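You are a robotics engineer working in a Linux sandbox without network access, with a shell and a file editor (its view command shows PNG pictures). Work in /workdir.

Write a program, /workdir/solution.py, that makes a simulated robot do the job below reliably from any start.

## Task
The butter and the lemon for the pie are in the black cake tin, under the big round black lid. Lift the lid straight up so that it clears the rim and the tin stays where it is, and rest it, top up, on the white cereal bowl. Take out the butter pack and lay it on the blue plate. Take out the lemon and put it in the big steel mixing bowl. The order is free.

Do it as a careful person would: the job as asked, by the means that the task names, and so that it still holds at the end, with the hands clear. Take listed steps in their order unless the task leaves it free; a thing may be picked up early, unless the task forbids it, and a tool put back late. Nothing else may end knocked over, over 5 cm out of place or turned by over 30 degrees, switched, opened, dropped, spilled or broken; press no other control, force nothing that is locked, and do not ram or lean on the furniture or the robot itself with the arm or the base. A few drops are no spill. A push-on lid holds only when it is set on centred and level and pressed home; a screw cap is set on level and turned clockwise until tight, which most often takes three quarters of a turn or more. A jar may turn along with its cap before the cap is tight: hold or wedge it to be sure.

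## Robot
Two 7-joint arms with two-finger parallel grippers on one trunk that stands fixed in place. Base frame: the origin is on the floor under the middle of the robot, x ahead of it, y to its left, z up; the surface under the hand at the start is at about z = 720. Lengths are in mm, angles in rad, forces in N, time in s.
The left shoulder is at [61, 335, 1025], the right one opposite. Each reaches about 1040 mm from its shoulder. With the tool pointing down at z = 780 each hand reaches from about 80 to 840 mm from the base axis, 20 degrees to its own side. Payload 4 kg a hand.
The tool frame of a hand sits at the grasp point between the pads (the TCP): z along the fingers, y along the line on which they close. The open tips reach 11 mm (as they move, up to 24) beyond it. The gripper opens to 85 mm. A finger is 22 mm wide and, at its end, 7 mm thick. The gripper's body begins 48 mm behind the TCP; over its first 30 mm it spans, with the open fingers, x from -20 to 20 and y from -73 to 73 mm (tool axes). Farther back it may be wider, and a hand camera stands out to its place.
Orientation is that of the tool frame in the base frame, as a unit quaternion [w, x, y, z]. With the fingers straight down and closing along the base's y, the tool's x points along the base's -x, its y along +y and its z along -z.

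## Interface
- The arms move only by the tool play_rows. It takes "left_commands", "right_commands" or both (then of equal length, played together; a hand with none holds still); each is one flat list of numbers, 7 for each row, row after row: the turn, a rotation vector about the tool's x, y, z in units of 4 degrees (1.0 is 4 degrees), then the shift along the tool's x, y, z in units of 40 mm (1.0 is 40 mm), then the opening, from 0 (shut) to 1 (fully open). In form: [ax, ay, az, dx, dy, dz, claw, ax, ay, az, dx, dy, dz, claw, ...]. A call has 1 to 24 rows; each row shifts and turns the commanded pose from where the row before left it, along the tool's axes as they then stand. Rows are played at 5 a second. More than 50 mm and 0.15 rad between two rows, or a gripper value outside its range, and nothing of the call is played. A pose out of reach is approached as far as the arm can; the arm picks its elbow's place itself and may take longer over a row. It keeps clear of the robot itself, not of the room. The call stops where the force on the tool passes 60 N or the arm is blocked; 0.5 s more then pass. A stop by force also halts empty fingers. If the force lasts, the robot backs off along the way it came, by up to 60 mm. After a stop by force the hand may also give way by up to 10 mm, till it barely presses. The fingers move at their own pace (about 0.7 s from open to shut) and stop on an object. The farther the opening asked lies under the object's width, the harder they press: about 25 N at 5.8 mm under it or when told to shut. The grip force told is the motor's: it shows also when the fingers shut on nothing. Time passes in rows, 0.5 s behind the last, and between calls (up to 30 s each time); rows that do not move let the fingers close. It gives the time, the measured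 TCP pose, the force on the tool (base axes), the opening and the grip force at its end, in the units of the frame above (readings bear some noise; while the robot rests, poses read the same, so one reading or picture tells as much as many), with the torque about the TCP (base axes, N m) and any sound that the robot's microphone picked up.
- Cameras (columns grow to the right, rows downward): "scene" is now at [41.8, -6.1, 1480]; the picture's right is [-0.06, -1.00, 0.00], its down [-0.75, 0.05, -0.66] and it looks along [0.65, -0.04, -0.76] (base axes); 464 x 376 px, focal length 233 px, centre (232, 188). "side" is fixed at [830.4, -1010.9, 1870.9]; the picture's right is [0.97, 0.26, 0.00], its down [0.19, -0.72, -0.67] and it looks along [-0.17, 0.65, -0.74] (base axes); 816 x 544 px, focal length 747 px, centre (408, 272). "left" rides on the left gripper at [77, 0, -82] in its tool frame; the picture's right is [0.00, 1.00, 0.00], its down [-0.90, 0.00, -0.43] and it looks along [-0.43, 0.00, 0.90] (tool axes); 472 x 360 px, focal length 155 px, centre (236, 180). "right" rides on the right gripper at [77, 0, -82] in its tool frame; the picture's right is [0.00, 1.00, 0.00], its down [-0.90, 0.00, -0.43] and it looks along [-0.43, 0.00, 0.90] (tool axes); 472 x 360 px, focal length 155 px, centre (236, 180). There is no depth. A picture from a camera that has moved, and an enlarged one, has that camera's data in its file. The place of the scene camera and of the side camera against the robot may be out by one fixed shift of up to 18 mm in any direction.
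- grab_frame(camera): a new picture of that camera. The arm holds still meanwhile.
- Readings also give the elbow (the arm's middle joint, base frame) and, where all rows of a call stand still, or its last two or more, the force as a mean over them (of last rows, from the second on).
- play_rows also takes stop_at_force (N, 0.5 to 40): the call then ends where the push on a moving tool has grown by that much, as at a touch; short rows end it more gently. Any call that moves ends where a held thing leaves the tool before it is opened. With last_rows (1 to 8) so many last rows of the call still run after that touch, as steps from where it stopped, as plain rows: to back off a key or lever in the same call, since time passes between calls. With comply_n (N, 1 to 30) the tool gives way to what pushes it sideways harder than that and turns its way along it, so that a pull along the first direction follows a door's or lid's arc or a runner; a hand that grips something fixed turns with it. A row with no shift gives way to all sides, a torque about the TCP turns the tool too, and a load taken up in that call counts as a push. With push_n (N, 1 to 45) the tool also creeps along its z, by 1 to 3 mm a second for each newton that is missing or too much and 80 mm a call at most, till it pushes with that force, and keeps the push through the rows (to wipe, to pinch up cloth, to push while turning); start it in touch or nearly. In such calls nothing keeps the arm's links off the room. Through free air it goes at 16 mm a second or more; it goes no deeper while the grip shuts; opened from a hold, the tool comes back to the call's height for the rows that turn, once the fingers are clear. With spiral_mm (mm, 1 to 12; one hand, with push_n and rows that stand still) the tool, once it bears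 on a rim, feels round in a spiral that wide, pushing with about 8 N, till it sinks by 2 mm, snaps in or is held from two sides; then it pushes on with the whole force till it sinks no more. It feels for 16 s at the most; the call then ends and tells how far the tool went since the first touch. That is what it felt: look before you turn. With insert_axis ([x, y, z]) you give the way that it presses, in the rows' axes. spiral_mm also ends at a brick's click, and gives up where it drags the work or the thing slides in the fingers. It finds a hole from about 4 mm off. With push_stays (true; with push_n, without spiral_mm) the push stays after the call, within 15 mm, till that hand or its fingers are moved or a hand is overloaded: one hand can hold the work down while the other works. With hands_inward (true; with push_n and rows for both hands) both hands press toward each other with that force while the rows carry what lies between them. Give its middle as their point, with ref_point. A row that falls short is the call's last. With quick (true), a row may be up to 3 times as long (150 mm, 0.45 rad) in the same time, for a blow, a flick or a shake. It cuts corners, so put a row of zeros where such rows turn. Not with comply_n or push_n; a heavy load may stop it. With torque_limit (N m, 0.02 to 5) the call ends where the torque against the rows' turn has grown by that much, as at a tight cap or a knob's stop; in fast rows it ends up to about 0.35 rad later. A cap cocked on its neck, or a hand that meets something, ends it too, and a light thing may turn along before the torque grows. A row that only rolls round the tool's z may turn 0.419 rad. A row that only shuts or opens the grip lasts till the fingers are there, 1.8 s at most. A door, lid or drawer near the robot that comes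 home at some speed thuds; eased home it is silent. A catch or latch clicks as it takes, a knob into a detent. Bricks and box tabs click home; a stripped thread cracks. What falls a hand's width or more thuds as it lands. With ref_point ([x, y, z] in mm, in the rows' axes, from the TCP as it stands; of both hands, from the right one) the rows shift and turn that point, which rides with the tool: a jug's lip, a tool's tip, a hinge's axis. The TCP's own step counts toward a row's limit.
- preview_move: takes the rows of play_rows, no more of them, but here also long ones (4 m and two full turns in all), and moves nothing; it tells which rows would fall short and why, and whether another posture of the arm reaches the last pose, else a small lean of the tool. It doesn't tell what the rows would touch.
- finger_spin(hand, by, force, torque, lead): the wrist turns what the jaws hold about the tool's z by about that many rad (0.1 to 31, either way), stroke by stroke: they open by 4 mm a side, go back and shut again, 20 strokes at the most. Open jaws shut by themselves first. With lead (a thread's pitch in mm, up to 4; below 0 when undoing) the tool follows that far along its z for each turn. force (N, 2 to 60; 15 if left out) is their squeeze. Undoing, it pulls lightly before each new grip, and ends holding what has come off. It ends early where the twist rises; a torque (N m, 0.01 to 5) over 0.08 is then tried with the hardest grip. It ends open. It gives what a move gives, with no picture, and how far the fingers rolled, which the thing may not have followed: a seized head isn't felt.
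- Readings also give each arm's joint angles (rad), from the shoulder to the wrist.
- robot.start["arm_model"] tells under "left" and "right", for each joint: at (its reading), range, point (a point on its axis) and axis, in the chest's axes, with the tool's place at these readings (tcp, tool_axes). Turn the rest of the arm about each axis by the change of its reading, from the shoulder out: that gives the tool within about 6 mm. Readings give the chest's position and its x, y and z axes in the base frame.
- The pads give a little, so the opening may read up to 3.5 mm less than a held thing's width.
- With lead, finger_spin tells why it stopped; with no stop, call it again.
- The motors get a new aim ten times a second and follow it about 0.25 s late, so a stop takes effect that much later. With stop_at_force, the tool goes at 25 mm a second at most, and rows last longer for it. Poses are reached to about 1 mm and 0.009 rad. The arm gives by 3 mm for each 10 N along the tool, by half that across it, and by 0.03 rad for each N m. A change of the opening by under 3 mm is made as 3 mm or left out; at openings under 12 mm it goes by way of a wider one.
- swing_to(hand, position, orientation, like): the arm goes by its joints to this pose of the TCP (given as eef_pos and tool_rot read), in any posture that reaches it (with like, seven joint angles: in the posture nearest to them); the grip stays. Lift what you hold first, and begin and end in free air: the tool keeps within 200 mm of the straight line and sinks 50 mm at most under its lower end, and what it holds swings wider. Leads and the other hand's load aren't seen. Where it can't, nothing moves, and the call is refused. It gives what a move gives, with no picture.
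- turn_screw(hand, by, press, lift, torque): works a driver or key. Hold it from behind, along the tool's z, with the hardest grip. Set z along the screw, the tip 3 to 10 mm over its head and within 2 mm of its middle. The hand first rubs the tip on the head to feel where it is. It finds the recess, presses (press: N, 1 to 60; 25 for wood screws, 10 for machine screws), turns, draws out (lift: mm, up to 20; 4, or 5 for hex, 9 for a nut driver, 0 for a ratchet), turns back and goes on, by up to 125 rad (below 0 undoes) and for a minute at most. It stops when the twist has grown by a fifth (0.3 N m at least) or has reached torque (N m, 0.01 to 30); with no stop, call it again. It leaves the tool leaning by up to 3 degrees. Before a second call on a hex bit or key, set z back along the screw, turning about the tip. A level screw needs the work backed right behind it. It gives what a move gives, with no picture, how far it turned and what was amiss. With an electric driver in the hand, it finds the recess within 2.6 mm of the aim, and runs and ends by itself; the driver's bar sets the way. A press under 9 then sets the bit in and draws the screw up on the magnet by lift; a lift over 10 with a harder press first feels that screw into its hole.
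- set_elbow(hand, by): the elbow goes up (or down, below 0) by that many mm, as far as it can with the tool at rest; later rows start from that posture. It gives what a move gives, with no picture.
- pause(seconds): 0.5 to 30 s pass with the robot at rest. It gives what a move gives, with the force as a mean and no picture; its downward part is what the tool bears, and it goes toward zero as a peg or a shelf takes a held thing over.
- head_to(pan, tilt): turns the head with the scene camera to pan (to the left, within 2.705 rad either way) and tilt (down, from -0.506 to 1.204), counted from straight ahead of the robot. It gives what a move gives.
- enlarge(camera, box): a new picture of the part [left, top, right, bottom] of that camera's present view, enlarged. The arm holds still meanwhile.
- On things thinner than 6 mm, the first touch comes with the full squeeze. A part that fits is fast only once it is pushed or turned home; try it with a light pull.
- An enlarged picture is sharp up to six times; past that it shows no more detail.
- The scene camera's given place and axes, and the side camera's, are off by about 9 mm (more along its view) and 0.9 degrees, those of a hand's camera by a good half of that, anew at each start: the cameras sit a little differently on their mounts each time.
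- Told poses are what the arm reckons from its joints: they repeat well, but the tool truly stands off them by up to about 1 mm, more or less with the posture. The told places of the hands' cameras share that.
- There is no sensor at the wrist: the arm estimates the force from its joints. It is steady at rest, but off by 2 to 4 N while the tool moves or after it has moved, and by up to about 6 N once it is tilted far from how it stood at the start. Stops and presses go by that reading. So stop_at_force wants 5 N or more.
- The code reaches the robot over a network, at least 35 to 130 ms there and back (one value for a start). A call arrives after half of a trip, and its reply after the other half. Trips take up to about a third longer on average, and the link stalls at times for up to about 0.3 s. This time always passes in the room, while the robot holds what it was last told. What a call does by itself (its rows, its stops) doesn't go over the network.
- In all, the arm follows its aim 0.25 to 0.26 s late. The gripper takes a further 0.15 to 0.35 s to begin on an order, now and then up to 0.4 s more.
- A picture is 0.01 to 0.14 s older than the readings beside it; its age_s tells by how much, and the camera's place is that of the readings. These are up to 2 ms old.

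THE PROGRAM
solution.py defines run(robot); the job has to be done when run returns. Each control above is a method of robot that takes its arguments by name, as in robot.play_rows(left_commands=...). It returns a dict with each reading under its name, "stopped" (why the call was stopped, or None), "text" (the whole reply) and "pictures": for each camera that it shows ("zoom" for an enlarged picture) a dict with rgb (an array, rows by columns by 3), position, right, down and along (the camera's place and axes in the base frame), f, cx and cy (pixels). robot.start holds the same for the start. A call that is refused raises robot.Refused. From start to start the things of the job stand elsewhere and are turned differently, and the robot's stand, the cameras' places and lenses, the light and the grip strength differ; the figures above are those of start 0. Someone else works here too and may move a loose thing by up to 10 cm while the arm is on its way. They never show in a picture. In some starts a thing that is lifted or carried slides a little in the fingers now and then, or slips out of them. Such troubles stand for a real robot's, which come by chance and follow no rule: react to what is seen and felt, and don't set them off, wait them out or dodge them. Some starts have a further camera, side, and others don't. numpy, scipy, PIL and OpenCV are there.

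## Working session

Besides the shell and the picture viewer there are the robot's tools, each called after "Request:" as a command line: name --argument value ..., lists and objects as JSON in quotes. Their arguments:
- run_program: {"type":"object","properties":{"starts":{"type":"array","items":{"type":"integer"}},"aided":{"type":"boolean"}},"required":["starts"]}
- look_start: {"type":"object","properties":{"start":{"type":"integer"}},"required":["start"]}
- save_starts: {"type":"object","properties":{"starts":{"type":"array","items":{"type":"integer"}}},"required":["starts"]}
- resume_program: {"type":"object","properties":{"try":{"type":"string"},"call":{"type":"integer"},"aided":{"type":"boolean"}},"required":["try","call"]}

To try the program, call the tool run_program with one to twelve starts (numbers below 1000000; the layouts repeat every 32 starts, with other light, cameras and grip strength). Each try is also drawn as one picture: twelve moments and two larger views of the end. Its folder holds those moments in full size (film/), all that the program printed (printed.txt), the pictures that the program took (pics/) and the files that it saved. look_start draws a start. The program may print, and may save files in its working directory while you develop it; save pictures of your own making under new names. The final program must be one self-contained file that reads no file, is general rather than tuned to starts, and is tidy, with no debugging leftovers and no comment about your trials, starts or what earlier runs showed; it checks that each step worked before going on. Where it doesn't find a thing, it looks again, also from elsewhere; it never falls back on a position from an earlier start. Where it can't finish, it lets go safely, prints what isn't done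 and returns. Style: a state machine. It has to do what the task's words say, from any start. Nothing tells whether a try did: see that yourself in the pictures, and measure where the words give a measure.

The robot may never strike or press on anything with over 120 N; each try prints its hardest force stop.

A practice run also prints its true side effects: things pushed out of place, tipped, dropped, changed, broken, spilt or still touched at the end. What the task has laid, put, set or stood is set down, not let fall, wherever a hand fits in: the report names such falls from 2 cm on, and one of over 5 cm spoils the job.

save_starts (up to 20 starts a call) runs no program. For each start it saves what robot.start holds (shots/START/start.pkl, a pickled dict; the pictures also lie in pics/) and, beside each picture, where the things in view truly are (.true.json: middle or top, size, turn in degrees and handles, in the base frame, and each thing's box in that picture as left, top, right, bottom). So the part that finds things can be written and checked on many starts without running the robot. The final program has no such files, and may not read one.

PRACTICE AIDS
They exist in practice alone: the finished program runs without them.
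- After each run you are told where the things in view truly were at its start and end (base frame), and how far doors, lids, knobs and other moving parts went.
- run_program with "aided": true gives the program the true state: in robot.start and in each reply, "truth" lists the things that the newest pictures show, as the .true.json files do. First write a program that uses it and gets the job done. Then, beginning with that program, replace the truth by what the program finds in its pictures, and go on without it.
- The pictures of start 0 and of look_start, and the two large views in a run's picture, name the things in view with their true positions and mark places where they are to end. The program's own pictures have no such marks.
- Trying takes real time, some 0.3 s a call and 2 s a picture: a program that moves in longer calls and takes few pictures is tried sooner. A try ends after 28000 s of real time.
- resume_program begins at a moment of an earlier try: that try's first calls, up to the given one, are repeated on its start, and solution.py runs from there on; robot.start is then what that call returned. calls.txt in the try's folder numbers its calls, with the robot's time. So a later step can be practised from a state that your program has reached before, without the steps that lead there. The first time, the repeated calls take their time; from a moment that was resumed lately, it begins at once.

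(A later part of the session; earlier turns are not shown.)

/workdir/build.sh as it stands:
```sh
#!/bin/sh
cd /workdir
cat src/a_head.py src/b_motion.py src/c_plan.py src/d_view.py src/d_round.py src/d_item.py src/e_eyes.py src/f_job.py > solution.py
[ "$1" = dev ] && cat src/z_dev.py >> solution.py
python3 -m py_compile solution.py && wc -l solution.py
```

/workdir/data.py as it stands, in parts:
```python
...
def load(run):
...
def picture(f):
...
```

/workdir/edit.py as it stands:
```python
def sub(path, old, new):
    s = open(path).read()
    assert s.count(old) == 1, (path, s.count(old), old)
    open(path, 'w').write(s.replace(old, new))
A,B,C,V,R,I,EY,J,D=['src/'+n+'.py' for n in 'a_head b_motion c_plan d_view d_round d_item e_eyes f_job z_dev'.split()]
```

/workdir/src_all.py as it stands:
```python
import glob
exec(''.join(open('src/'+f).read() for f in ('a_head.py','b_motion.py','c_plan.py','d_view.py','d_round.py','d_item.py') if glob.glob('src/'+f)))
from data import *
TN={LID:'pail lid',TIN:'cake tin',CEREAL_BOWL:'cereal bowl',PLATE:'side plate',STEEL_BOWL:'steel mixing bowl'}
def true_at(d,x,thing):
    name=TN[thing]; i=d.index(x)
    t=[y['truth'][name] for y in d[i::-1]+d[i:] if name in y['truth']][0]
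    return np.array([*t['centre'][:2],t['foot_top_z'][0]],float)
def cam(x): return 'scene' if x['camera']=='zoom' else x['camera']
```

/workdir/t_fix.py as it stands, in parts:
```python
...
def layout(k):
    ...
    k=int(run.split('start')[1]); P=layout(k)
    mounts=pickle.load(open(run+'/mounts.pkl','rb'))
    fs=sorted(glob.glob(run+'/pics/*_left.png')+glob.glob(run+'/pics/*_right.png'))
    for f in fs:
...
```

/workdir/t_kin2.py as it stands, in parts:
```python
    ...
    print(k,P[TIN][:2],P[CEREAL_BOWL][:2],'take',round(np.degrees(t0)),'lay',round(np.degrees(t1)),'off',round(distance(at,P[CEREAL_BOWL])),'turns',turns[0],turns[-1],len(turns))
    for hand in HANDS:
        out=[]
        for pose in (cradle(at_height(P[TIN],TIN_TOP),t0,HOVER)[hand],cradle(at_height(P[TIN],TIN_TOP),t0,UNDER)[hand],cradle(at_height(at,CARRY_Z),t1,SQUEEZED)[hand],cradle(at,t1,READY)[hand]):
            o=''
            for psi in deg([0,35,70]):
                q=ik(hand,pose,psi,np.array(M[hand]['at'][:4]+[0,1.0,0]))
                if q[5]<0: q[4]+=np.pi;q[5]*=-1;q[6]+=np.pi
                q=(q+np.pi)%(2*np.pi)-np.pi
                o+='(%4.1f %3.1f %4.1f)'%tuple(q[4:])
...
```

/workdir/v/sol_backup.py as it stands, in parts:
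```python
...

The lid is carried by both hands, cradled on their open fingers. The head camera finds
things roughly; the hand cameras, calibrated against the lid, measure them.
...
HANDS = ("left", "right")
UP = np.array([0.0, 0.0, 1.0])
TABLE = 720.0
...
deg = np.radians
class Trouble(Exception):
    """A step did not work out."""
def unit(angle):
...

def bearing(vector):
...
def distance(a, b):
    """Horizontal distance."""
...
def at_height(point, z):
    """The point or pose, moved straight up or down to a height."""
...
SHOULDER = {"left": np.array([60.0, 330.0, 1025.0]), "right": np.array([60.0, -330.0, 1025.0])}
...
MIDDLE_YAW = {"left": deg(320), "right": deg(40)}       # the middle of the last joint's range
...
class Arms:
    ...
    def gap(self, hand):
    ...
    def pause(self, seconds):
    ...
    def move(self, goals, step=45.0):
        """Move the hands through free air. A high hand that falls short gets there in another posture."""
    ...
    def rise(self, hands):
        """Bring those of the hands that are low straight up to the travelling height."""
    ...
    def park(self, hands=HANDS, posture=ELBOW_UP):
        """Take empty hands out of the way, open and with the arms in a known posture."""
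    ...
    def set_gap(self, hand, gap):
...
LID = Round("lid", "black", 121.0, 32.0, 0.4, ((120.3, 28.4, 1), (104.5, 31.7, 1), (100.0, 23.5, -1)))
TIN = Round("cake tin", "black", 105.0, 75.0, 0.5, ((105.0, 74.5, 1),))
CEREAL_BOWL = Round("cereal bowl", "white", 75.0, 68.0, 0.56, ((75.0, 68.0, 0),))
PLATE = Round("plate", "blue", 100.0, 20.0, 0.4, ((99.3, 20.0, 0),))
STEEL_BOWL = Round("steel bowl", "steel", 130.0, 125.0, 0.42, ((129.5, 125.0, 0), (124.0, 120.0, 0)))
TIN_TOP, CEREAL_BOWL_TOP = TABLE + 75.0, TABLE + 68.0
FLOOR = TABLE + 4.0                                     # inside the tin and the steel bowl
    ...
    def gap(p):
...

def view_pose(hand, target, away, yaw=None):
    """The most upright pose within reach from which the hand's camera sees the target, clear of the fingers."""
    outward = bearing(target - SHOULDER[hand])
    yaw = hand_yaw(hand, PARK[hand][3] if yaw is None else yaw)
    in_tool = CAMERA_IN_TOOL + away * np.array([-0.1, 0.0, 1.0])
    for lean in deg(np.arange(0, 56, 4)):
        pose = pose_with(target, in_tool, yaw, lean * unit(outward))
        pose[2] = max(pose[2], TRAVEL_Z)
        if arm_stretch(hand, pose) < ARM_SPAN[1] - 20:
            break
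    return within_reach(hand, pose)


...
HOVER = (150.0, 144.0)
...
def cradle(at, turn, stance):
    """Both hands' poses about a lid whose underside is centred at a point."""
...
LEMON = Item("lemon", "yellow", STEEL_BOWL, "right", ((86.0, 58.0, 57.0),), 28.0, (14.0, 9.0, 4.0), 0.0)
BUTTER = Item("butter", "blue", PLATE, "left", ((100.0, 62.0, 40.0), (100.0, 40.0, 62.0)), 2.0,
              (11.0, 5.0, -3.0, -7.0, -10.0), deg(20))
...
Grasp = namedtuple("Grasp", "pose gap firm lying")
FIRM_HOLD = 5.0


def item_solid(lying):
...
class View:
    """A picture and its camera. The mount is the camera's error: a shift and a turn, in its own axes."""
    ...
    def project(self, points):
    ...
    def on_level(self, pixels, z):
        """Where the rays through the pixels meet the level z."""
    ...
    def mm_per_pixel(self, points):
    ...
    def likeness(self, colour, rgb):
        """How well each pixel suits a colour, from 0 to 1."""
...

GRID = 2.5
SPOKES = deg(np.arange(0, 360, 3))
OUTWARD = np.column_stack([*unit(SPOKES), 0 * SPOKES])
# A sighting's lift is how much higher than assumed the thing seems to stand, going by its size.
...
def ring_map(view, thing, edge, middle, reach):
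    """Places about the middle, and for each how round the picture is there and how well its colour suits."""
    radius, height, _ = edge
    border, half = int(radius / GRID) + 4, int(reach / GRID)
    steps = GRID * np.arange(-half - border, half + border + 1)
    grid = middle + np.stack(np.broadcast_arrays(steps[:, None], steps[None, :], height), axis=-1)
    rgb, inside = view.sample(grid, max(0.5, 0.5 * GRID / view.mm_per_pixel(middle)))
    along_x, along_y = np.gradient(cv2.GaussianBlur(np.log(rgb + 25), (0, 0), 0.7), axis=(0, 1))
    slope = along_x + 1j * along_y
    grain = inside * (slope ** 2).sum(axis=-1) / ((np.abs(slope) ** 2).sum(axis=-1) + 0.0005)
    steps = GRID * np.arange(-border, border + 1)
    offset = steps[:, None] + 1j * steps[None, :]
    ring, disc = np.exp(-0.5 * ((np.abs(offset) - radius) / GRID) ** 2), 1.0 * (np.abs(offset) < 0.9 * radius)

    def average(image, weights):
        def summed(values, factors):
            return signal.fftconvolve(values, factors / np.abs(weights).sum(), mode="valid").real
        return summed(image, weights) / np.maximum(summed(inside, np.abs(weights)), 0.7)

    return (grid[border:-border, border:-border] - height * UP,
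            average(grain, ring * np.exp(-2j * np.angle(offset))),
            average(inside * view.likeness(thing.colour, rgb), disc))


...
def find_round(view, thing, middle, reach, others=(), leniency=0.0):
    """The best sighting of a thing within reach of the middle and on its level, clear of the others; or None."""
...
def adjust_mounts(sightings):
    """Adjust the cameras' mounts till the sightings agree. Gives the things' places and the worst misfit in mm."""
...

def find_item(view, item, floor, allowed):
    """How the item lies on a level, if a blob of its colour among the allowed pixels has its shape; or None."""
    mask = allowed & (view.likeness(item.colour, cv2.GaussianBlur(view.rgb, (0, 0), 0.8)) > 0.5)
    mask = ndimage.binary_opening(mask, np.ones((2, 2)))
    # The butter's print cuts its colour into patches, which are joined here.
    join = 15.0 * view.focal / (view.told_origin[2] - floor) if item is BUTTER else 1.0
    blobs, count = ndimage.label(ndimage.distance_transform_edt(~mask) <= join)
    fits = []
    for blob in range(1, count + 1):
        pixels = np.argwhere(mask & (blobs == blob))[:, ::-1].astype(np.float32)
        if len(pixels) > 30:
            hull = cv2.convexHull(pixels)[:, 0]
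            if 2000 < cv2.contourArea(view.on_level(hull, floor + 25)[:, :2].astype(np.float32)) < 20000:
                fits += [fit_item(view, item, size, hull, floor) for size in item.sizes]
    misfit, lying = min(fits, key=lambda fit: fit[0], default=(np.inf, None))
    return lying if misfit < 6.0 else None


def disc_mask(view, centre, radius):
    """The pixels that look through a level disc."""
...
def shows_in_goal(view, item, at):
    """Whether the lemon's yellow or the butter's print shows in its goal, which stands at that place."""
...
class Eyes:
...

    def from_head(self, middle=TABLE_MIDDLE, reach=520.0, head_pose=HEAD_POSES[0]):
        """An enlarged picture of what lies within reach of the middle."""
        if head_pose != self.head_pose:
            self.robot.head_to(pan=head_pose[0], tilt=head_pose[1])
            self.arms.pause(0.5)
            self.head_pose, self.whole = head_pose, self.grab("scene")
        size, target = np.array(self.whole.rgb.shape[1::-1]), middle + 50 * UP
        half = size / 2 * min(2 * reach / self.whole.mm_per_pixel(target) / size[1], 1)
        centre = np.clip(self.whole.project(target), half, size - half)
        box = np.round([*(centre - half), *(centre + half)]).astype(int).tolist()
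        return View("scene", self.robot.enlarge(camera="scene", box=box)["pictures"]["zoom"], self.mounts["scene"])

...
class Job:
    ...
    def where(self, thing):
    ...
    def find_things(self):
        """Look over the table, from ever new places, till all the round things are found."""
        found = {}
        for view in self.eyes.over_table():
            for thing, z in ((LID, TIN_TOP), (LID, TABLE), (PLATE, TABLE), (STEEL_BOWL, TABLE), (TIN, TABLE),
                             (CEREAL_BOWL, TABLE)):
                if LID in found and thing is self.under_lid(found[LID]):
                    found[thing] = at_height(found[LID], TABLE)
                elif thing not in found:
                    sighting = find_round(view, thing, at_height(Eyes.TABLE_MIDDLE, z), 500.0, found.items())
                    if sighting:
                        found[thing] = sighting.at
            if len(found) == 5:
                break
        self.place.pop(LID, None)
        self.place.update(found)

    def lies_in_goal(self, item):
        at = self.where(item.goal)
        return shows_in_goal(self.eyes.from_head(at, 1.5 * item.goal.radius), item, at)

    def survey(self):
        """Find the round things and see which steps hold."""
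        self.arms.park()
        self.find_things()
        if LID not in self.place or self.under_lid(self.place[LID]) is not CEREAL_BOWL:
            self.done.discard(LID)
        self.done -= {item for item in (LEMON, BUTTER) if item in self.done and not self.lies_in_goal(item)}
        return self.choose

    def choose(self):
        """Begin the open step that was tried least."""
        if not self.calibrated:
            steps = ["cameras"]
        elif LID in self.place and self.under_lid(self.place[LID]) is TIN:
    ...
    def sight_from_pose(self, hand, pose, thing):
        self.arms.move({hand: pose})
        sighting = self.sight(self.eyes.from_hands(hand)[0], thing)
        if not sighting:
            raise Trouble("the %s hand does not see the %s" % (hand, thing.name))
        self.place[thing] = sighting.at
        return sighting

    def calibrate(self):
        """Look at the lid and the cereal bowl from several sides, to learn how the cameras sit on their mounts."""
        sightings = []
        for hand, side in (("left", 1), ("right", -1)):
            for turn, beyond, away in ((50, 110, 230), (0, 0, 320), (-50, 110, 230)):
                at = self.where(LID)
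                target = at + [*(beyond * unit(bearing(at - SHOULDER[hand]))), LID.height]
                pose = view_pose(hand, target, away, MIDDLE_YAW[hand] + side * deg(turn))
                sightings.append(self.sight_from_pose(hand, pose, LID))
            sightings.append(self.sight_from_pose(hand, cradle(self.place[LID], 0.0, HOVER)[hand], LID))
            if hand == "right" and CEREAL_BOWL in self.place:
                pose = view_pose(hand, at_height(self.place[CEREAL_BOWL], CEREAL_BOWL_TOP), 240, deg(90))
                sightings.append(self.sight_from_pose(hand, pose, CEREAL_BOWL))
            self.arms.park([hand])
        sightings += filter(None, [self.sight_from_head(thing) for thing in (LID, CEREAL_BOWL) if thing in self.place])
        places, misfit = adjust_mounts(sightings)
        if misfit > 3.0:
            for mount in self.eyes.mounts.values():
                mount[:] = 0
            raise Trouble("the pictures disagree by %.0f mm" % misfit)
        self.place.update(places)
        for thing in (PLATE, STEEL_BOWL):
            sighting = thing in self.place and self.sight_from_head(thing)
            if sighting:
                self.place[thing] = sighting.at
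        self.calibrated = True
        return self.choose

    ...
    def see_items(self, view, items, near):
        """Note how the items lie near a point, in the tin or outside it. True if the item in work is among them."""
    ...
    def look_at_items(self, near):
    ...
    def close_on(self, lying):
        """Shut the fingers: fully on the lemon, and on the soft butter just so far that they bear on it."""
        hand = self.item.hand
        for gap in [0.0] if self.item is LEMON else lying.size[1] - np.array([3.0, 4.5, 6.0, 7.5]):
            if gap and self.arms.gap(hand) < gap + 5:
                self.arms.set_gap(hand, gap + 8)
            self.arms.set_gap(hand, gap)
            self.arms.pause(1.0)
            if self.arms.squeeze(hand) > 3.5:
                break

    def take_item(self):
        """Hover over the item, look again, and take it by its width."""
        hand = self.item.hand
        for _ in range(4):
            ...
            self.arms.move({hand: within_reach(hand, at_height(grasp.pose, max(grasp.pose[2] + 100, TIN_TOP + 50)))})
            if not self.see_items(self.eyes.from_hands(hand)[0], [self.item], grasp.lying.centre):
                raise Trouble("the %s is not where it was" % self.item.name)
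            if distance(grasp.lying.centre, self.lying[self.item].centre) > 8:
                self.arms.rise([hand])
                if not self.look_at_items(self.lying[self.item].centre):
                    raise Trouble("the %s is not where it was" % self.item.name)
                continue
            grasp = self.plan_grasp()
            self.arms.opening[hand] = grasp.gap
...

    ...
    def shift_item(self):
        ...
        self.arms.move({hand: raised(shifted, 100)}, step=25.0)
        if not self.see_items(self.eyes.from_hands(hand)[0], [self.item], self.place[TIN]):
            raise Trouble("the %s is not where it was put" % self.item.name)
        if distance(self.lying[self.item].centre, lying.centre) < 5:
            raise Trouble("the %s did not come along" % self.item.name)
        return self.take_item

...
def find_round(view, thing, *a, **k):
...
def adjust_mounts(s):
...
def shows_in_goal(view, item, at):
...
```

```bash
cd /workdir; cat > t_reg.py <<'E'
"""regression of find_round on stored pictures"""
exec(open('t_fix.py').read().split("if __name__")[0])
from multiprocessing import Pool
MID=np.array([620.,30.,TABLE])
def truth(k):
    P=layout(k); P[LID]=at_height(P[TIN],TIN_TOP); return P
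def survey(v,P):
    found={}; out=[]
    for th,z in ((LID,TIN_TOP),(PLATE,TABLE),(STEEL_BOWL,TABLE),(CEREAL_BOWL,TABLE)):
        s=find_round(v,th,at_height(MID,z),500.,found.items())
        if s: found[th]=s.at
        out.append((th.name, s and (distance(s.at,P[th]),s.score)))
    return out
def job(a):
    kind,k,f=a; P=truth(k); cam='scene' if kind in('zoom','scene','side') else kind.split()[0]
    v=View(cam,picture(f),np.zeros(6))
    if cam=='scene': return [(kind+' '+n,k,r) for n,r in survey(v,P)]
    th=CEREAL_BOWL if 'bowl' in kind else LID
    s=find_round(v,th,P[th]+[18,-11,0],130.,[(o,a) for o,a in P.items() if distance(a,P[th])>50 and o is not LID])
    return [(kind,k,s and (distance(s.at,P[th]),s.score))]
jobs=[]
for run in sorted(glob.glob('runs/03[1267]_*')+glob.glob('runs/0[6-9]?_*')):
    k=int(run.split('start')[1])
    if not os.path.exists(run+'/dev.txt') or 'calibrate' not in open(run+'/dev.txt').read()[:1500]: continue
    L,Rr,Z=(sorted(glob.glob(run+'/pics/*_%s.png'%c)) for c in ('left','right','zoom'))
    jobs+=[('left lid',k,f) for f in L[1:5]]+[('right lid',k,f) for f in Rr[1:5]]+[('right bowl',k,Rr[5]),('zoom',k,Z[0])]
if 'side' in sys.argv:
  for d in glob.glob('shots/*'):
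    jobs+=[('side',int(d[6:]),d+'/pics/000_side.png')]
if __name__=='__main__':
  with Pool(os.cpu_count()) as p: res=sum(p.map(job,jobs),[])
  for kind in sorted({r[0] for r in res}):
    r=[x for x in res if x[0]==kind]; lim=70 if 'side' in kind or 'zoom' in kind else 25
    ok=[x for x in r if x[2] and x[2][0]<lim]
    print('%-18s n %3d ok %3d'%(kind,len(r),len(ok)),'score min %.2f med %.2f'%(min(x[2][1] for x in ok),np.median([x[2][1] for x in ok])),'none',[x[1] for x in r if not x[2]][:12],'wrong',[(x[1],round(x[2][0]),round(float(x[2][1]),2)) for x in r if x[2] and x[2][0]>=lim])
E
nproc; time OMP_NUM_THREADS=1 python3 t_reg.py side
python3 - <<'E'
from edit import *
sub(C,'0.56, ((75.0, 68.0, 0),))','0.56, ((73.0, 68.0, 0),))')
sub(R,'''    border, half = int(radius / GRID) + 4, int(reach / GRID)''','''    border, half = int(max(SIZES) * radius / GRID) + 4, int(reach / GRID)''')
sub(R,'''    ring, disc = np.exp(-0.5 * ((np.abs(offset) - radius) / GRID) ** 2), 1.0 * (np.abs(offset) < 0.9 * radius)
''','''    rings = [np.exp(-0.5 * ((np.abs(offset) - size * radius) / GRID) ** 2 - 2j * np.angle(offset)) for size in SIZES]
''')
sub(R,'''            average(grain, ring * np.exp(-2j * np.angle(offset))),
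            average(inside * view.likeness(thing.colour, rgb), disc))''','''            np.max([average(grain, ring) for ring in rings], axis=0),
            average(inside * view.likeness(thing.colour, rgb), 1.0 * (np.abs(offset) < 0.9 * radius)))''')
sub(R,'''GRID = 2.5
''','''GRID = 2.5
SIZES = (0.96, 1.0, 1.04)       # a camera that is not calibrated may show a thing too small or too large
''')
E
time OMP_NUM_THREADS=1 python3 t_reg.py side
```

```text
2
left lid           n  56 ok  56 score min 0.76 med 0.90 none [] wrong []
right bowl         n  14 ok  11 score min 0.82 med 0.90 none [43, 79, 95] wrong []
right lid          n  56 ok  55 score min 0.77 med 0.89 none [48] wrong []
side cereal bowl   n 116 ok 115 score min 0.69 med 0.90 none [] wrong [(167, 86, 0.95)]
side lid           n 116 ok 116 score min 0.53 med 0.76 none [] wrong []
side plate         n 116 ok 116 score min 0.54 med 0.87 none [] wrong []
side steel bowl    n 116 ok 114 score min 0.57 med 0.79 none [74] wrong [(167, 81, 0.75)]
zoom cereal bowl   n  14 ok  14 score min 0.76 med 0.91 none [] wrong []
zoom lid           n  14 ok  14 score min 0.78 med 0.83 none [] wrong []
zoom plate         n  14 ok  14 score min 0.64 med 0.78 none [] wrong []
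zoom steel bowl    n  14 ok  13 score min 0.74 med 0.77 none [] wrong [(79, 72, 0.79)]
left lid           n  56 ok  56 score min 0.76 med 0.90 none [] wrong []
right bowl         n  14 ok  14 score min 0.81 med 0.91 none [] wrong []
right lid          n  56 ok  55 score min 0.77 med 0.89 none [48] wrong []
side cereal bowl   n 116 ok 115 score min 0.69 med 0.90 none [] wrong [(167, 86, 0.94)]
side lid           n 116 ok 116 score min 0.55 med 0.76 none [] wrong []
side plate         n 116 ok 116 score min 0.54 med 0.87 none [] wrong []
side steel bowl    n 116 ok 114 score min 0.58 med 0.78 none [74] wrong [(167, 82, 0.75)]
zoom cereal bowl   n  14 ok  14 score min 0.75 med 0.91 none [] wrong []
zoom lid           n  14 ok  14 score min 0.79 med 0.83 none [] wrong []
zoom plate         n  14 ok  14 score min 0.65 med 0.78 none [] wrong []
zoom steel bowl    n  14 ok  13 score min 0.74 med 0.77 none [] wrong [(79, 72, 0.78)]
real	2m24.482s
user	4m5.409s
sys	0m18.041s

real	3m21.126s
user	5m22.330s
sys	0m37.542s
```

```bash
cd /workdir; python3 - <<'E'
from edit import *
# items: two thresholds
sub(I,'''def find_item(view, item, floor, allowed):
    """How the item lies on a level, if a blob of its colour among the allowed pixels has its shape; or None."""
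    mask = allowed & (view.likeness(item.colour, cv2.GaussianBlur(view.rgb, (0, 0), 0.8)) > 0.5)
    mask = ndimage.binary_opening(mask, np.ones((2, 2)))
    # The butter's print cuts its colour into patches, which are joined here.
    join = 15.0 * view.focal / (view.told_origin[2] - floor) if item is BUTTER else 1.0
    blobs, count = ndimage.label(ndimage.distance_transform_edt(~mask) <= join)
    fits = []
    for blob in range(1, count + 1):
        pixels = np.argwhere(mask & (blobs == blob))[:, ::-1].astype(np.float32)
        if len(pixels) > 30:
            hull = cv2.convexHull(pixels)[:, 0]
            if 2000 < cv2.contourArea(view.on_level(hull, floor + 25)[:, :2].astype(np.float32)) < 20000:
                fits += [fit_item(view, item, size, hull, floor) for size in item.sizes]
''','''def outlines(mask, join):
    """The convex outlines of a mask's blobs; patches that lie within so many pixels of a point count as one."""
    mask = ndimage.binary_opening(mask, np.ones((2, 2)))
    blobs, count = ndimage.label(ndimage.distance_transform_edt(~mask) <= join)
    for blob in range(1, count + 1):
        pixels = np.argwhere(mask & (blobs == blob))[:, ::-1].astype(np.float32)
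        if len(pixels) > 30:
            yield cv2.convexHull(pixels)[:, 0]


def find_item(view, item, floor, allowed):
    """How the item lies on a level, if a blob of its colour among the allowed pixels has its shape; or None."""
    likeness = allowed * view.likeness(item.colour, cv2.GaussianBlur(view.rgb, (0, 0), 0.8))
    join = 15.0 / view.mm_per_pixel(at_height(view.told_origin, floor)) if item is BUTTER else 1.0   # across the print
    fits = []
    for least in (0.5, 0.95):       # the stricter one leaves out reflections
        for hull in outlines(likeness > least, join):
            if 2000 < cv2.contourArea(view.on_level(hull, floor + 25)[:, :2].astype(np.float32)) < 20000:
                fits += [fit_item(view, item, size, hull, floor) for size in item.sizes]
''')
sub(I,'''15.0 / view.mm_per_pixel(at_height(view.told_origin, floor)) if item is BUTTER else 1.0   # across the print''','''15.0 * view.focal / (view.told_origin[2] - floor) if item is BUTTER else 1.0     # across its print''')
E
cat > t_regi.py <<'E'
exec(open('t_fix.py').read().split("if __name__")[0])
from multiprocessing import Pool
_fit=fit_item; LAST=[]
def fit_item(*a):
    r=_fit(*a); LAST.append(r[0]); return r
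def job(run):
    k=int(run.split('start')[1]); P=layout(k); out=[]
    mounts=pickle.load(open(run+'/mounts.pkl','rb'))
    for f in sorted(glob.glob(run+'/pics/*_left.png')+glob.glob(run+'/pics/*_right.png')):
        if int(os.path.basename(f)[:3])<90: continue
        cam=f[:-4].split('_')[-1]; v=View(cam,picture(f),mounts[cam])
        if distance(v.told_origin,P[TIN])>170: continue
        allowed=disc_mask(v,at_height(P[TIN],TIN_TOP),105)
        for item,off in ((LEMON,(-3,-54)),(BUTTER,(0,40))):
            LAST.clear(); s=find_item(v,item,FLOOR,allowed)
            if LAST: out.append((item.name,f[5:].replace('/pics',''),round(float(min(LAST)),1),s and np.round(s.centre[:2]-P[TIN][:2]-off,1).tolist(),s and round(np.degrees(s.yaw)),s and s.size[1]))
    return out
if __name__=='__main__':
  runs=[r for r in sorted(glob.glob('runs/03[1267]_*')+glob.glob('runs/0[6-9]?_*')) if os.path.exists(r+'/mounts.pkl')]
  with Pool(2) as p: res=sum(p.map(job,runs),[])
  for n in ('lemon','butter'):
    r=[x for x in res if x[0]==n]
    good=[x for x in r if x[3] and np.hypot(*x[3])<6]
    print(n,len(r),'good',len(good),'misfit',np.percentile([x[2] for x in good],[50,90,100]),'mean off',np.mean([x[3] for x in good],axis=0),'sd',np.std([x[3] for x in good],axis=0))
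    for x in r:
        if x not in good and not (n=='butter' and x[3] and abs(x[3][1]+40)<6 and abs(x[3][0])<6): print('   ',x[1:])
E
OMP_NUM_THREADS=1 python3 t_regi.py
```

```text
lemon 41 good 37 misfit [1.6  2.44 4.9 ] mean off [-0.3027027   0.01891892] sd [1.39854876 1.73420873]
    ('032_start35/192_right.png', 4.8, [-1.8, -71.2], -4, 58.0)
    ('032_start56/175_right.png', 6.5, None, None, None)
    ('036_start88/112_right.png', 5.0, [3.9, -73.7], 2, 58.0)
    ('037_start107/127_left.png', 3.0, [-0.3, -12.9], 44, 58.0)
butter 85 good 51 misfit [1.1 3.  3.8] mean off [-0.26470588  1.24705882] sd [1.12612881 1.59881733]
    ('031_start48/173_left.png', 0.7, [0.5, -33.7], -2, 62.0)
    ('031_start48/176_left.png', 0.8, [-0.7, -31.3], -4, 62.0)
    ('032_start35/184_right.png', 5.8, [0.3, -19.8], 0, 62.0)
    ('032_start52/094_right.png', 4.0, [0.7, -13.4], 1, 62.0)
    ('036_start67/103_right.png', 3.6, [-1.6, -10.5], 0, 62.0)
    ('036_start73/104_right.png', 3.6, [-1.6, -10.3], 1, 62.0)
    ('036_start75/103_right.png', 4.4, [2.7, -16.1], 0, 62.0)
    ('036_start75/111_right.png', 11.0, None, None, None)
    ('036_start88/104_right.png', 5.6, [-1.2, -17.4], -2, 62.0)
    ('037_start107/104_right.png', 2.3, [2.8, -5.7], 4, 62.0)
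    ('037_start107/127_left.png', 22.5, None, None, None)
    ('037_start66/104_right.png', 3.8, [2.1, -10.8], 4, 62.0)
    ('037_start79/171_left.png', 8.7, None, None, None)
    ('037_start79/193_right.png', 5.8, [-2.4, -12.1], 2, 40.0)
```

```bash
cd /workdir; cat > src/e_eyes.py <<'E'
class Eyes:
    """Takes pictures, with the cameras' mounts as far as they are known."""

    TABLE_MIDDLE = np.array([620.0, 30.0, TABLE])
    HEAD_POSES = ((0.0, 0.95), (-0.4, 0.85), (0.35, 0.85))
    LOOKOUTS = (("right", 450, -250), ("left", 500, 100), ("right", 780, -180), ("left", 700, 180))

    def __init__(self, robot, arms):
        self.robot, self.arms = robot, arms
        self.mounts = {camera: np.zeros(6) for camera in ("scene", *HANDS)}
        self.has_head = "head pan, tilt" in robot.start     # else the scene camera is fixed in the room
        self.head_pose = self.whole = None

    def grab(self, camera):
        return View(camera, self.robot.grab_frame(camera=camera)["pictures"][camera], self.mounts[camera])

    def from_hands(self, *hands):
        self.arms.pause(0.5)
        return [self.grab(hand) for hand in hands]

    def from_scene(self, middle=TABLE_MIDDLE, reach=520.0, head_pose=HEAD_POSES[0]):
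        """An enlarged picture of what lies within reach of the middle."""
        if head_pose != self.head_pose:
            if self.has_head:
                self.robot.head_to(pan=head_pose[0], tilt=head_pose[1])
            self.arms.pause(0.5)
            self.head_pose, self.whole = head_pose, self.grab("scene")
        size, target = np.array(self.whole.rgb.shape[1::-1]), middle + 50 * UP
        half = size / 2 * min(2 * reach / self.whole.mm_per_pixel(target) / size[1], 1)
        centre = np.clip(self.whole.project(target), half, size - half)
        box = np.round([*(centre - half), *(centre + half)]).astype(int).tolist()
        return View("scene", self.robot.enlarge(camera="scene", box=box)["pictures"]["zoom"], self.mounts["scene"])

    def from_hand_at(self, hand, pose):
        """A picture from a hand that is parked before and after."""
        self.arms.move({hand: pose})
        view, = self.from_hands(hand)
        self.arms.park([hand])
        return view

    def over_table(self):
        """Pictures of the table from more and more places. The hands are empty and parked."""
        yield self.from_scene()
        for head_pose in self.HEAD_POSES[1:None if self.has_head else 2]:
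            yield self.from_scene(reach=800.0, head_pose=head_pose)
        for hand, x, y in self.LOOKOUTS:
            yield self.from_hand_at(hand, view_pose(hand, np.array([x, y, TABLE]), 400))


E
python3 - <<'E'
from edit import *
s=open(J).read().replace('from_head','from_scene'); open(J,'w').write(s)
sub(A,'''The head camera finds''','''The scene camera finds''')
sub(C,'''def view_pose(hand, target, away, yaw=None):''','''def view_pose(hand, target, away, yaw=None, least_lean=0):''')
sub(C,'''deg(np.arange(0, 56, 4))''','''deg(np.arange(least_lean, 56, 4))''')
sub(J,'''        at = self.where(item.goal)
        return shows_in_goal(self.eyes.from_scene(at, 1.5 * item.goal.radius), item, at)
''','''        """Whether the item shows in its goal, to the scene camera or else to its hand. The hands are parked."""
        hand, at = item.hand, self.where(item.goal)
        pose = view_pose(hand, at + item.goal.height * UP, 240, bearing(at - SHOULDER[hand]), least_lean=20)
        return (shows_in_goal(self.eyes.from_scene(at, 1.5 * item.goal.radius), item, at)
                or shows_in_goal(self.eyes.from_hand_at(hand, pose), item, at))
''')
sub(J,'''        if not sighting:
            raise Trouble("the %s hand does not see the %s" % (hand, thing.name))
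        self.place[thing] = sighting.at
        return sighting
''','''        if sighting:
            self.place[thing] = sighting.at
        return sighting

    def sight_lid_all_round(self, hand):
        sightings = []
        for turn, beyond, away in ((50, 110, 230), (0, 0, 320), (-50, 110, 230)):
            at = self.where(LID)
            target = at + [*(beyond * unit(bearing(at - SHOULDER[hand]))), LID.height]
            yaw = MIDDLE_YAW[hand] + deg(turn if hand == "left" else -turn)
            sightings.append(self.sight_from_pose(hand, view_pose(hand, target, away, yaw), LID))
        sightings.append(self.sight_from_pose(hand, cradle(self.place[LID], 0.0, HOVER)[hand], LID))
        if sum(map(bool, sightings)) < 3:
            raise Trouble("the %s hand does not see the lid" % hand)
        return sightings

    def sight_cereal_bowl(self, hand):
        for yaw, away in ((90, 240), (40, 300), (0, 240)):
            pose = view_pose(hand, at_height(self.place[CEREAL_BOWL], CEREAL_BOWL_TOP), away, deg(yaw))
            sighting = self.sight_from_pose(hand, pose, CEREAL_BOWL)
            if sighting:
                return sighting
        return None
''')
sub(J,'''        for hand, side in (("left", 1), ("right", -1)):
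            for turn, beyond, away in ((50, 110, 230), (0, 0, 320), (-50, 110, 230)):
                at = self.where(LID)
                target = at + [*(beyond * unit(bearing(at - SHOULDER[hand]))), LID.height]
                pose = view_pose(hand, target, away, MIDDLE_YAW[hand] + side * deg(turn))
                sightings.append(self.sight_from_pose(hand, pose, LID))
            sightings.append(self.sight_from_pose(hand, cradle(self.place[LID], 0.0, HOVER)[hand], LID))
            if hand == "right" and CEREAL_BOWL in self.place:
                pose = view_pose(hand, at_height(self.place[CEREAL_BOWL], CEREAL_BOWL_TOP), 240, deg(90))
                sightings.append(self.sight_from_pose(hand, pose, CEREAL_BOWL))
            self.arms.park([hand])
        sightings += filter(None, [self.sight_from_scene(thing) for thing in (LID, CEREAL_BOWL) if thing in self.place])
        places, misfit = adjust_mounts(sightings)
''','''        for hand in HANDS:
            sightings += self.sight_lid_all_round(hand)
            if hand == "right" and CEREAL_BOWL in self.place:
                sightings.append(self.sight_cereal_bowl(hand))
            self.arms.park([hand])
        sightings += [self.sight_from_scene(thing) for thing in (LID, CEREAL_BOWL) if thing in self.place]
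        places, misfit = adjust_mounts([sighting for sighting in sightings if sighting])
''')
sub(J,'''            if not sighting:
                return False
            self.place[TIN] = sighting.at
            floor, allowed = FLOOR, disc_mask(view, at_height(sighting.at, TIN_TOP), TIN.radius)
''','''            if sighting:
                self.place[TIN] = sighting.at
            floor, allowed = FLOOR, disc_mask(view, at_height(self.place[TIN], TIN_TOP), TIN.radius)
''')
sub(J,'''        for gap in [0.0] if self.item is LEMON else lying.size[1] - np.array([3.0, 4.5, 6.0, 7.5]):
            if gap and self.arms.gap(hand) < gap + 5:
                self.arms.set_gap(hand, gap + 8)
            self.arms.set_gap(hand, gap)
''','''        for gap in [0.0] if self.item is LEMON else lying.size[1] - BUTTER_PINCH * np.array([1, 2]):
            self.arms.set_gap(hand, gap)
''')
sub(C,'''FIRM_HOLD = 5.0
''','''FIRM_HOLD = 5.0
BUTTER_PINCH = 4.3      # under its width; more dents it, and with less the jaws drive on to reach the opening
''')
sub(J,'''    def take_item(self):
''','''    def item_stayed(self, lying):
        """Look again from where the hand hovers, and in doubt from higher up. Whether the item lies as before."""
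        def in_place():
            return distance(lying.centre, self.lying[self.item].centre) < 8

        hand = self.item.hand
        if self.see_items(self.eyes.from_hands(hand)[0], [self.item], lying.centre) and in_place():
            return True
        self.arms.rise([hand])
        if not self.look_at_items(lying.centre):
            raise Trouble("the %s is not where it was" % self.item.name)
        return in_place()

    def take_item(self):
''')
sub(J,'''            if not self.see_items(self.eyes.from_hands(hand)[0], [self.item], grasp.lying.centre):
                raise Trouble("the %s is not where it was" % self.item.name)
            if distance(grasp.lying.centre, self.lying[self.item].centre) > 8:
                self.arms.rise([hand])
                if not self.look_at_items(self.lying[self.item].centre):
                    raise Trouble("the %s is not where it was" % self.item.name)
                continue
''','''            if not self.item_stayed(grasp.lying):
                continue
''')
sub(J,'''        if not self.see_items(self.eyes.from_hands(hand)[0], [self.item], self.place[TIN]):
            raise Trouble("the %s is not where it was put" % self.item.name)
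        if distance(self.lying[self.item].centre, lying.centre) < 5:
''','''        self.item_stayed(lying._replace(centre=self.place[TIN]))
        if distance(self.lying[self.item].centre, lying.centre) < 5:
''')
E
./build.sh dev; python3 - <<'E'
exec(open('t_fix.py').read().split("if __name__")[0])
for k in range(32):
    P=layout(k); print(k,*[(t.name[:5],P[t][:2].round().astype(int).tolist()) for t in (TIN,CEREAL_BOWL,PLATE,STEEL_BOWL)])
E
```

```text
1329 solution.py
0 ('cake ', [500, 50]) ('cerea', [432, -266]) ('plate', [740, 142]) ('steel', [884, -215])
1 ('cake ', [500, 100]) ('cerea', [417, -190]) ('plate', [760, 150]) ('steel', [837, -189])
2 ('cake ', [350, 150]) ('cerea', [302, -238]) ('plate', [610, 200]) ('steel', [852, -138])
3 ('cake ', [350, 150]) ('cerea', [286, -202]) ('plate', [598, 295]) ('steel', [860, -116])
4 ('cake ', [500, 150]) ('cerea', [438, -210]) ('plate', [742, 411]) ('steel', [870, -132])
5 ('cake ', [350, 150]) ('cerea', [465, -139]) ('plate', [610, 200]) ('steel', [838, -94])
6 ('cake ', [500, 100]) ('cerea', [493, -261]) ('plate', [739, 250]) ('steel', [961, -191])
7 ('cake ', [500, 50]) ('cerea', [567, -342]) ('plate', [676, 295]) ('steel', [872, -217])
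8 ('cake ', [500, 100]) ('cerea', [437, -223]) ('plate', [752, 118]) ('steel', [911, -164])
9 ('cake ', [550, 100]) ('cerea', [574, -143]) ('plate', [788, 245]) ('steel', [961, -129])
10 ('cake ', [500, 100]) ('cerea', [728, -134]) ('plate', [709, 380]) ('steel', [991, -135])
11 ('cake ', [450, 100]) ('cerea', [428, -129]) ('plate', [710, 150]) ('steel', [806, -142])
12 ('cake ', [550, 150]) ('cerea', [491, -233]) ('plate', [768, 140]) ('steel', [756, -147])
13 ('cake ', [500, 150]) ('cerea', [445, -198]) ('plate', [739, 395]) ('steel', [986, -96])
14 ('cake ', [500, 100]) ('cerea', [622, -239]) ('plate', [742, 103]) ('steel', [927, -204])
15 ('cake ', [500, 100]) ('cerea', [447, -161]) ('plate', [754, 209]) ('steel', [765, -200])
16 ('cake ', [500, 100]) ('cerea', [536, -270]) ('plate', [750, 188]) ('steel', [851, -156])
17 ('cake ', [500, 100]) ('cerea', [474, -219]) ('plate', [745, 225]) ('steel', [906, -212])
18 ('cake ', [350, 150]) ('cerea', [325, -214]) ('plate', [610, 200]) ('steel', [885, -144])
19 ('cake ', [500, 100]) ('cerea', [425, -262]) ('plate', [756, 186]) ('steel', [1000, -194])
20 ('cake ', [500, 100]) ('cerea', [463, -166]) ('plate', [749, 210]) ('steel', [988, -176])
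21 ('cake ', [500, 100]) ('cerea', [451, -259]) ('plate', [760, 150]) ('steel', [893, -127])
22 ('cake ', [550, 100]) ('cerea', [562, -275]) ('plate', [791, 245]) ('steel', [981, -192])
23 ('cake ', [550, 100]) ('cerea', [694, -282]) ('plate', [798, 206]) ('steel', [997, -167])
24 ('cake ', [450, 50]) ('cerea', [408, -176]) ('plate', [694, 208]) ('steel', [768, -230])
25 ('cake ', [450, 50]) ('cerea', [607, -342]) ('plate', [687, 134]) ('steel', [897, -218])
26 ('cake ', [500, 100]) ('cerea', [449, -171]) ('plate', [748, 290]) ('steel', [919, -236])
27 ('cake ', [500, 100]) ('cerea', [591, -225]) ('plate', [656, 361]) ('steel', [881, -165])
28 ('cake ', [500, 50]) ('cerea', [666, -232]) ('plate', [734, 151]) ('steel', [976, -229])
29 ('cake ', [450, 150]) ('cerea', [403, -222]) ('plate', [716, 234]) ('steel', [764, -185])
30 ('cake ', [500, 150]) ('cerea', [521, -196]) ('plate', [728, 262]) ('steel', [886, -163])
31 ('cake ', [550, 150]) ('cerea', [559, -99]) ('plate', [810, 200]) ('steel', [955, -175])
```

Request:
run_program --starts '[74,79,95,107,141,132,155,151]'

```text
start 74: the program ran to its end; ended at 271 s after 156 calls; force stops 0; side effects: none; picture: runs/054_start74/film.png
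truly, at the start (base frame, mm): pail lid middle [500.0, 100.0, 811.0], turned -90.0 degrees; cereal bowl middle [728.0, -134.0, 754.0], turned 171.0 degrees; side plate middle [709.0, 380.0, 730.0], turned 31.0 degrees; steel mixing bowl middle [991.0, -135.0, 782.0], turned 101.0 degrees; cake tin middle [500.0, 100.0, 757.0], turned -90.0 degrees
truly, at the end (base frame, mm): pail lid middle [730.0, -136.0, 804.0], turned -90.0 degrees; cereal bowl middle [728.0, -134.0, 754.0], turned 171.0 degrees; butter pack middle [712.0, 380.0, 746.0], turned 0.0 degrees; side plate middle [709.0, 380.0, 730.0], turned 31.0 degrees; lemon middle [1036.0, -131.0, 756.0]; steel mixing bowl middle [992.0, -135.0, 782.0], turned 101.0 degrees
Done.

start 79: the program ran to its end; ended at 626 s after 388 calls; force stops 0; side effects: butter was dropped, not set down; butter pack was let fall 16 cm into its place; picture: runs/054_start79/film.png
truly, at the start (base frame, mm): pail lid middle [500.0, 100.0, 811.0], turned -90.0 degrees; cereal bowl middle [447.0, -161.0, 754.0], turned -117.0 degrees; side plate middle [754.0, 209.0, 730.0], turned 4.0 degrees; steel mixing bowl middle [765.0, -200.0, 782.0], turned -109.0 degrees; cake tin middle [500.0, 100.0, 757.0], turned -90.0 degrees
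truly, at the end (base frame, mm): pail lid middle [448.0, -161.0, 804.0], turned -90.0 degrees; cereal bowl middle [447.0, -161.0, 754.0], turned -117.0 degrees; butter pack middle [649.0, 142.0, 753.0], turned -2.0 degrees; side plate middle [755.0, 214.0, 730.0], turned 11.0 degrees; lemon middle [779.0, -197.0, 752.0]; steel mixing bowl middle [765.0, -200.0, 782.0], turned -109.0 degrees
put_item: a hand did not get to its place: stopped in row 8 (left hand): the held thing left the tool; the commanded pose is now the measured one
take_item: a hand met something on its way: stopped in row 11 (left hand): the force on the tool changed by as much as was asked; the commanded pose now lies on the row's line, as far along as the tool got
take_item: a hand met something on its way: stopped in row 11 (left hand): the force on the tool changed by as much as was asked; the commanded pose now lies on the row's line, as far along as the tool got
seek_item: the butter was not found
take_item: a hand met something on its way: stopped in row 8 (left hand): the force on the tool changed by as much as was asked; the commanded pose now lies on the row's line, as far along as the tool got
Not done: the butter is not on the plate.

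start 95: the program ran to its end; ended at 268 s after 155 calls; force stops 0; side effects: none; picture: runs/054_start95/film.png
truly, at the start (base frame, mm): pail lid middle [550.0, 150.0, 811.0], turned -90.0 degrees; cereal bowl middle [559.0, -99.0, 754.0], turned -65.0 degrees; side plate middle [810.0, 200.0, 730.0], turned -90.0 degrees; steel mixing bowl middle [955.0, -175.0, 782.0], turned -140.0 degrees; cake tin middle [550.0, 150.0, 757.0], turned -90.0 degrees
truly, at the end (base frame, mm): pail lid middle [559.0, -109.0, 804.0], turned -87.0 degrees; cereal bowl middle [559.0, -99.0, 754.0], turned -65.0 degrees; butter pack middle [811.0, 199.0, 746.0], turned -9.0 degrees; side plate middle [810.0, 200.0, 730.0], turned -90.0 degrees; lemon middle [999.0, -168.0, 756.0]; steel mixing bowl middle [955.0, -175.0, 782.0], turned -140.0 degrees; cake tin middle [550.0, 150.0, 757.0], turned -90.0 degrees
Done.

start 107: the program ran to its end; ended at 253 s after 155 calls; force stops 0; side effects: none; picture: runs/054_start107/film.png
truly, at the start (base frame, mm): pail lid middle [450.0, 100.0, 811.0], turned -90.0 degrees; cereal bowl middle [428.0, -129.0, 754.0], turned 142.0 degrees; side plate middle [710.0, 150.0, 730.0], turned -90.0 degrees; steel mixing bowl middle [806.0, -142.0, 782.0], turned -30.0 degrees; cake tin middle [450.0, 100.0, 757.0], turned -90.0 degrees
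truly, at the end (base frame, mm): pail lid middle [427.0, -131.0, 804.0], turned -26.0 degrees; cereal bowl middle [428.0, -129.0, 754.0], turned 142.0 degrees; butter pack middle [713.0, 145.0, 746.0], turned -19.0 degrees; side plate middle [710.0, 150.0, 730.0], turned -90.0 degrees; lemon middle [826.0, -139.0, 752.0]; steel mixing bowl middle [806.0, -142.0, 782.0], turned -30.0 degrees; cake tin middle [450.0, 100.0, 757.0], turned -90.0 degrees
Done.

start 141: the program ran to its end; ended at 263 s after 157 calls; force stops 0; side effects: none; picture: runs/054_start141/film.png
truly, at the start (base frame, mm): pail lid middle [500.0, 150.0, 811.0], turned -90.0 degrees; cereal bowl middle [445.0, -198.0, 754.0], turned 50.0 degrees; side plate middle [739.0, 395.0, 730.0], turned -19.0 degrees; steel mixing bowl middle [986.0, -96.0, 782.0], turned -31.0 degrees; cake tin middle [500.0, 150.0, 757.0], turned -90.0 degrees
truly, at the end (base frame, mm): pail lid middle [446.0, -199.0, 804.0], turned -91.0 degrees; cereal bowl middle [445.0, -198.0, 754.0], turned 50.0 degrees; butter pack middle [740.0, 394.0, 746.0], turned 0.0 degrees; side plate middle [739.0, 395.0, 730.0], turned -19.0 degrees; lemon middle [1032.0, -89.0, 756.0]; steel mixing bowl middle [987.0, -96.0, 782.0], turned -31.0 degrees; cake tin middle [500.0, 150.0, 757.0], turned -90.0 degrees
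Done.

start 132: the program ran to its end; ended at 256 s after 155 calls; force stops 0; side effects: none; picture: runs/054_start132/film.png
truly, at the start (base frame, mm): pail lid middle [500.0, 150.0, 811.0], turned -90.0 degrees; cereal bowl middle [438.0, -210.0, 754.0], turned 115.0 degrees; side plate middle [742.0, 411.0, 730.0], turned -10.0 degrees; steel mixing bowl middle [870.0, -132.0, 782.0], turned -110.0 degrees; cake tin middle [500.0, 150.0, 757.0], turned -90.0 degrees
truly, at the end (base frame, mm): pail lid middle [438.0, -210.0, 804.0], turned -90.0 degrees; cereal bowl middle [438.0, -210.0, 754.0], turned 115.0 degrees; butter pack middle [741.0, 411.0, 746.0], turned 10.0 degrees; side plate middle [742.0, 411.0, 730.0], turned -10.0 degrees; lemon middle [870.0, -130.0, 752.0]; steel mixing bowl middle [870.0, -132.0, 782.0], turned -110.0 degrees; cake tin middle [500.0, 150.0, 757.0], turned -90.0 degrees
Done.

start 155: the program ran to its end; ended at 248 s after 154 calls; force stops 0; side effects: none; picture: runs/054_start155/film.png
truly, at the start (base frame, mm): pail lid middle [500.0, 100.0, 811.0], turned -90.0 degrees; cereal bowl middle [591.0, -225.0, 754.0], turned 179.0 degrees; side plate middle [656.0, 361.0, 730.0], turned 60.0 degrees; steel mixing bowl middle [881.0, -165.0, 782.0], turned 85.0 degrees; cake tin middle [500.0, 100.0, 757.0], turned -90.0 degrees
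truly, at the end (base frame, mm): pail lid middle [591.0, -226.0, 804.0], turned -91.0 degrees; cereal bowl middle [591.0, -225.0, 754.0], turned 179.0 degrees; butter pack middle [658.0, 359.0, 746.0], turned 1.0 degrees; side plate middle [656.0, 361.0, 730.0], turned 60.0 degrees; lemon middle [891.0, -163.0, 752.0]; steel mixing bowl middle [881.0, -165.0, 782.0], turned 85.0 degrees
Done.

start 151: the program ran to its end; ended at 257 s after 154 calls; force stops 0; side effects: none; picture: runs/054_start151/film.png
truly, at the start (base frame, mm): pail lid middle [550.0, 100.0, 811.0], turned -90.0 degrees; cereal bowl middle [694.0, -282.0, 754.0], turned -84.0 degrees; side plate middle [798.0, 206.0, 730.0], turned 12.0 degrees; steel mixing bowl middle [997.0, -167.0, 782.0], turned -54.0 degrees; cake tin middle [550.0, 100.0, 757.0], turned -90.0 degrees
truly, at the end (base frame, mm): pail lid middle [692.0, -283.0, 804.0], turned -90.0 degrees; cereal bowl middle [694.0, -282.0, 754.0], turned -84.0 degrees; butter pack middle [798.0, 205.0, 746.0], turned -11.0 degrees; side plate middle [798.0, 206.0, 730.0], turned 12.0 degrees; lemon middle [1040.0, -163.0, 755.0]; steel mixing bowl middle [998.0, -167.0, 782.0], turned -54.0 degrees
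Done.
```

```bash
cd /workdir; n=$(grep -n "^put_item" runs/054_start79/dev.txt | sed -n 2p | cut -d: -f1); sed -n "$((n-6)),\$p" runs/054_start79/dev.txt | grep -v feasible | cut -c1-190 | head -90; ls runs/054_start79/pics | grep png | tail -42 | tr '\n' ' '
```

```text
take_item t=212
   find left cake tin ([500.8, 100.9, 720.0], 0.0, 0.7)
   item left butter ([500.2, 102.9, 744.0], 0, (100.0, 62.0, 40.0))
   follow True {} [('left', [497.4, 103.4, 851.5], [-0.1, 0.5, 0.1], [1.2, 0.3, -0.6], 81.6, 0.1)] None
   follow True {'stop_at_force': 12} [('left', [497.9, 101.8, 750.9], [0.4, -1.1, -0.4], [-1.6, -0.8, -1.0], 84.7, 0.0)] None
   follow True {} [('left', [498.2, 102.2, 751.4], [0.3, 0.4, 0.5], [-1.6, -0.8, -0.5], 59.5, 15.8)] None
put_item t=223
   find left plate ([755.0, 209.2, 720.0], 0.0, 0.92)
   follow False {} [('left', [704.8, 191.8, 920.4], [-48.1, -17.9, 0.4], [0.2, 1.1, -1.8], 56.4, 0.0)] stopped in row 8 (left hand): the held thing left the tool; the commanded pose is now t
let_go t=229
survey t=230
   find scene lid ([442.8, -158.8, 795.0], -2.5, 0.87)
   find scene plate ([758.8, 207.4, 720.0], 5.4, 0.69)
   find scene steel bowl ([768.0, -201.2, 720.0], 5.3, 0.83)
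   find scene cake tin ([493.2, 100.9, 720.0], -25.5, 0.88)
   shows scene lemon True
seek_item t=237
   find left cake tin ([500.3, 100.8, 720.0], 0.0, 0.87)
   item left lemon None
   item left butter None
   shows scene butter False
   shows left butter False
   item scene butter None
   item scene butter None
   item scene butter None
   item scene butter None
   item scene butter None
   item scene butter None
   item right butter None
   item right butter None
   item left butter None
   item left butter None
   item right butter None
   item right butter None
   item left butter ([641.0, 152.1, 751.0], 155, (100.0, 40.0, 62.0))
   item left lemon None
   item left butter ([641.2, 147.6, 751.0], 148, (100.0, 40.0, 62.0))
take_item t=314
   item left butter None
   item left lemon None
   item left butter ([641.7, 145.1, 751.0], 139, (100.0, 40.0, 62.0))
   follow False {'stop_at_force': 12} [('left', [646.3, 142.4, 788.9], [1.2, 0.2, 12.3], [-1.1, 0.0, 4.5], 54.7, 1.1)] stopped in row 11 (left hand): the force on the tool changed by as much
let_go t=334
survey t=335
   find scene lid ([442.9, -158.8, 795.0], -2.8, 0.86)
   find scene plate ([758.7, 208.4, 720.0], 6.4, 0.71)
   find scene steel bowl ([768.2, -200.7, 720.0], 3.2, 0.85)
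   find scene cake tin ([493.5, 99.5, 720.0], -30.5, 0.89)
   shows scene lemon True
seek_item t=344
   find left cake tin ([499.8, 100.6, 720.0], 0.0, 0.89)
   item left lemon None
   item left butter None
   shows scene butter False
   shows left butter False
   item scene butter None
   item scene butter None
   item scene butter None
   item scene butter None
   item scene butter None
   item scene butter None
   item right butter None
   item right butter None
   item left butter None
   item left butter None
   item right butter None
   item right butter None
   item left butter ([640.7, 150.7, 751.0], 156, (100.0, 40.0, 62.0))
   item left lemon None
   item left butter ([641.7, 142.5, 751.0], 144, (100.0, 40.0, 62.0))
take_item t=421
   item left butter ([643.4, 159.5, 740.0], 177, (100.0, 62.0, 40.0))
   item left lemon None
   item left butter ([641.3, 144.2, 751.0], 145, (100.0, 40.0, 62.0))
   follow False {'stop_at_force': 12} [('left', [645.2, 140.4, 788.6], [-1.2, -0.3, 20.7], [-0.8, -2.1, 3.8], 62.6, 0.9)] stopped in row 11 (left hand): the force on the tool changed by as m
let_go t=441
survey t=442
   find scene lid ([442.9, -158.8, 795.0], -3.0, 0.85)
   find scene plate ([757.3, 211.2, 720.0], 5.2, 0.71)
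   find scene steel bowl ([767.8, -200.6, 720.0], 2.9, 0.8)
   find scene cake tin ([499.0, 100.5, 720.0], 0.2, 0.79)
   shows scene lemon True
seek_item t=452
   find left cake tin ([499.8, 100.3, 720.0], 0.0, 0.85)
   item left lemon None
   item left butter None
   shows scene butter False
   shows left butter False
   item scene butter None
   item scene butter None
271_right.png 276_left.png 281_right.png 287_left.png 293_left.png 296_left.png 301_left.png 311_scene.png 312_zoom.png 313_zoom.png 317_left.png 321_zoom.png 326_left.png 330_zoom.png 333_scene.png 334_zoom.png 337_scene.png 338_zoom.png 341_right.png 346_left.png 351_right.png 357_left.png 363_scene.png 364_zoom.png 365_zoom.png 369_left.png 373_zoom.png 377_left.png 382_zoom.png 385_scene.png 386_zoom.png 389_scene.png 390_zoom.png 393_right.png 398_left.png 403_right.png 408_left.png 415_left.png 418_left.png 428_scene.png 429_zoom.png 430_zoom.png 
```

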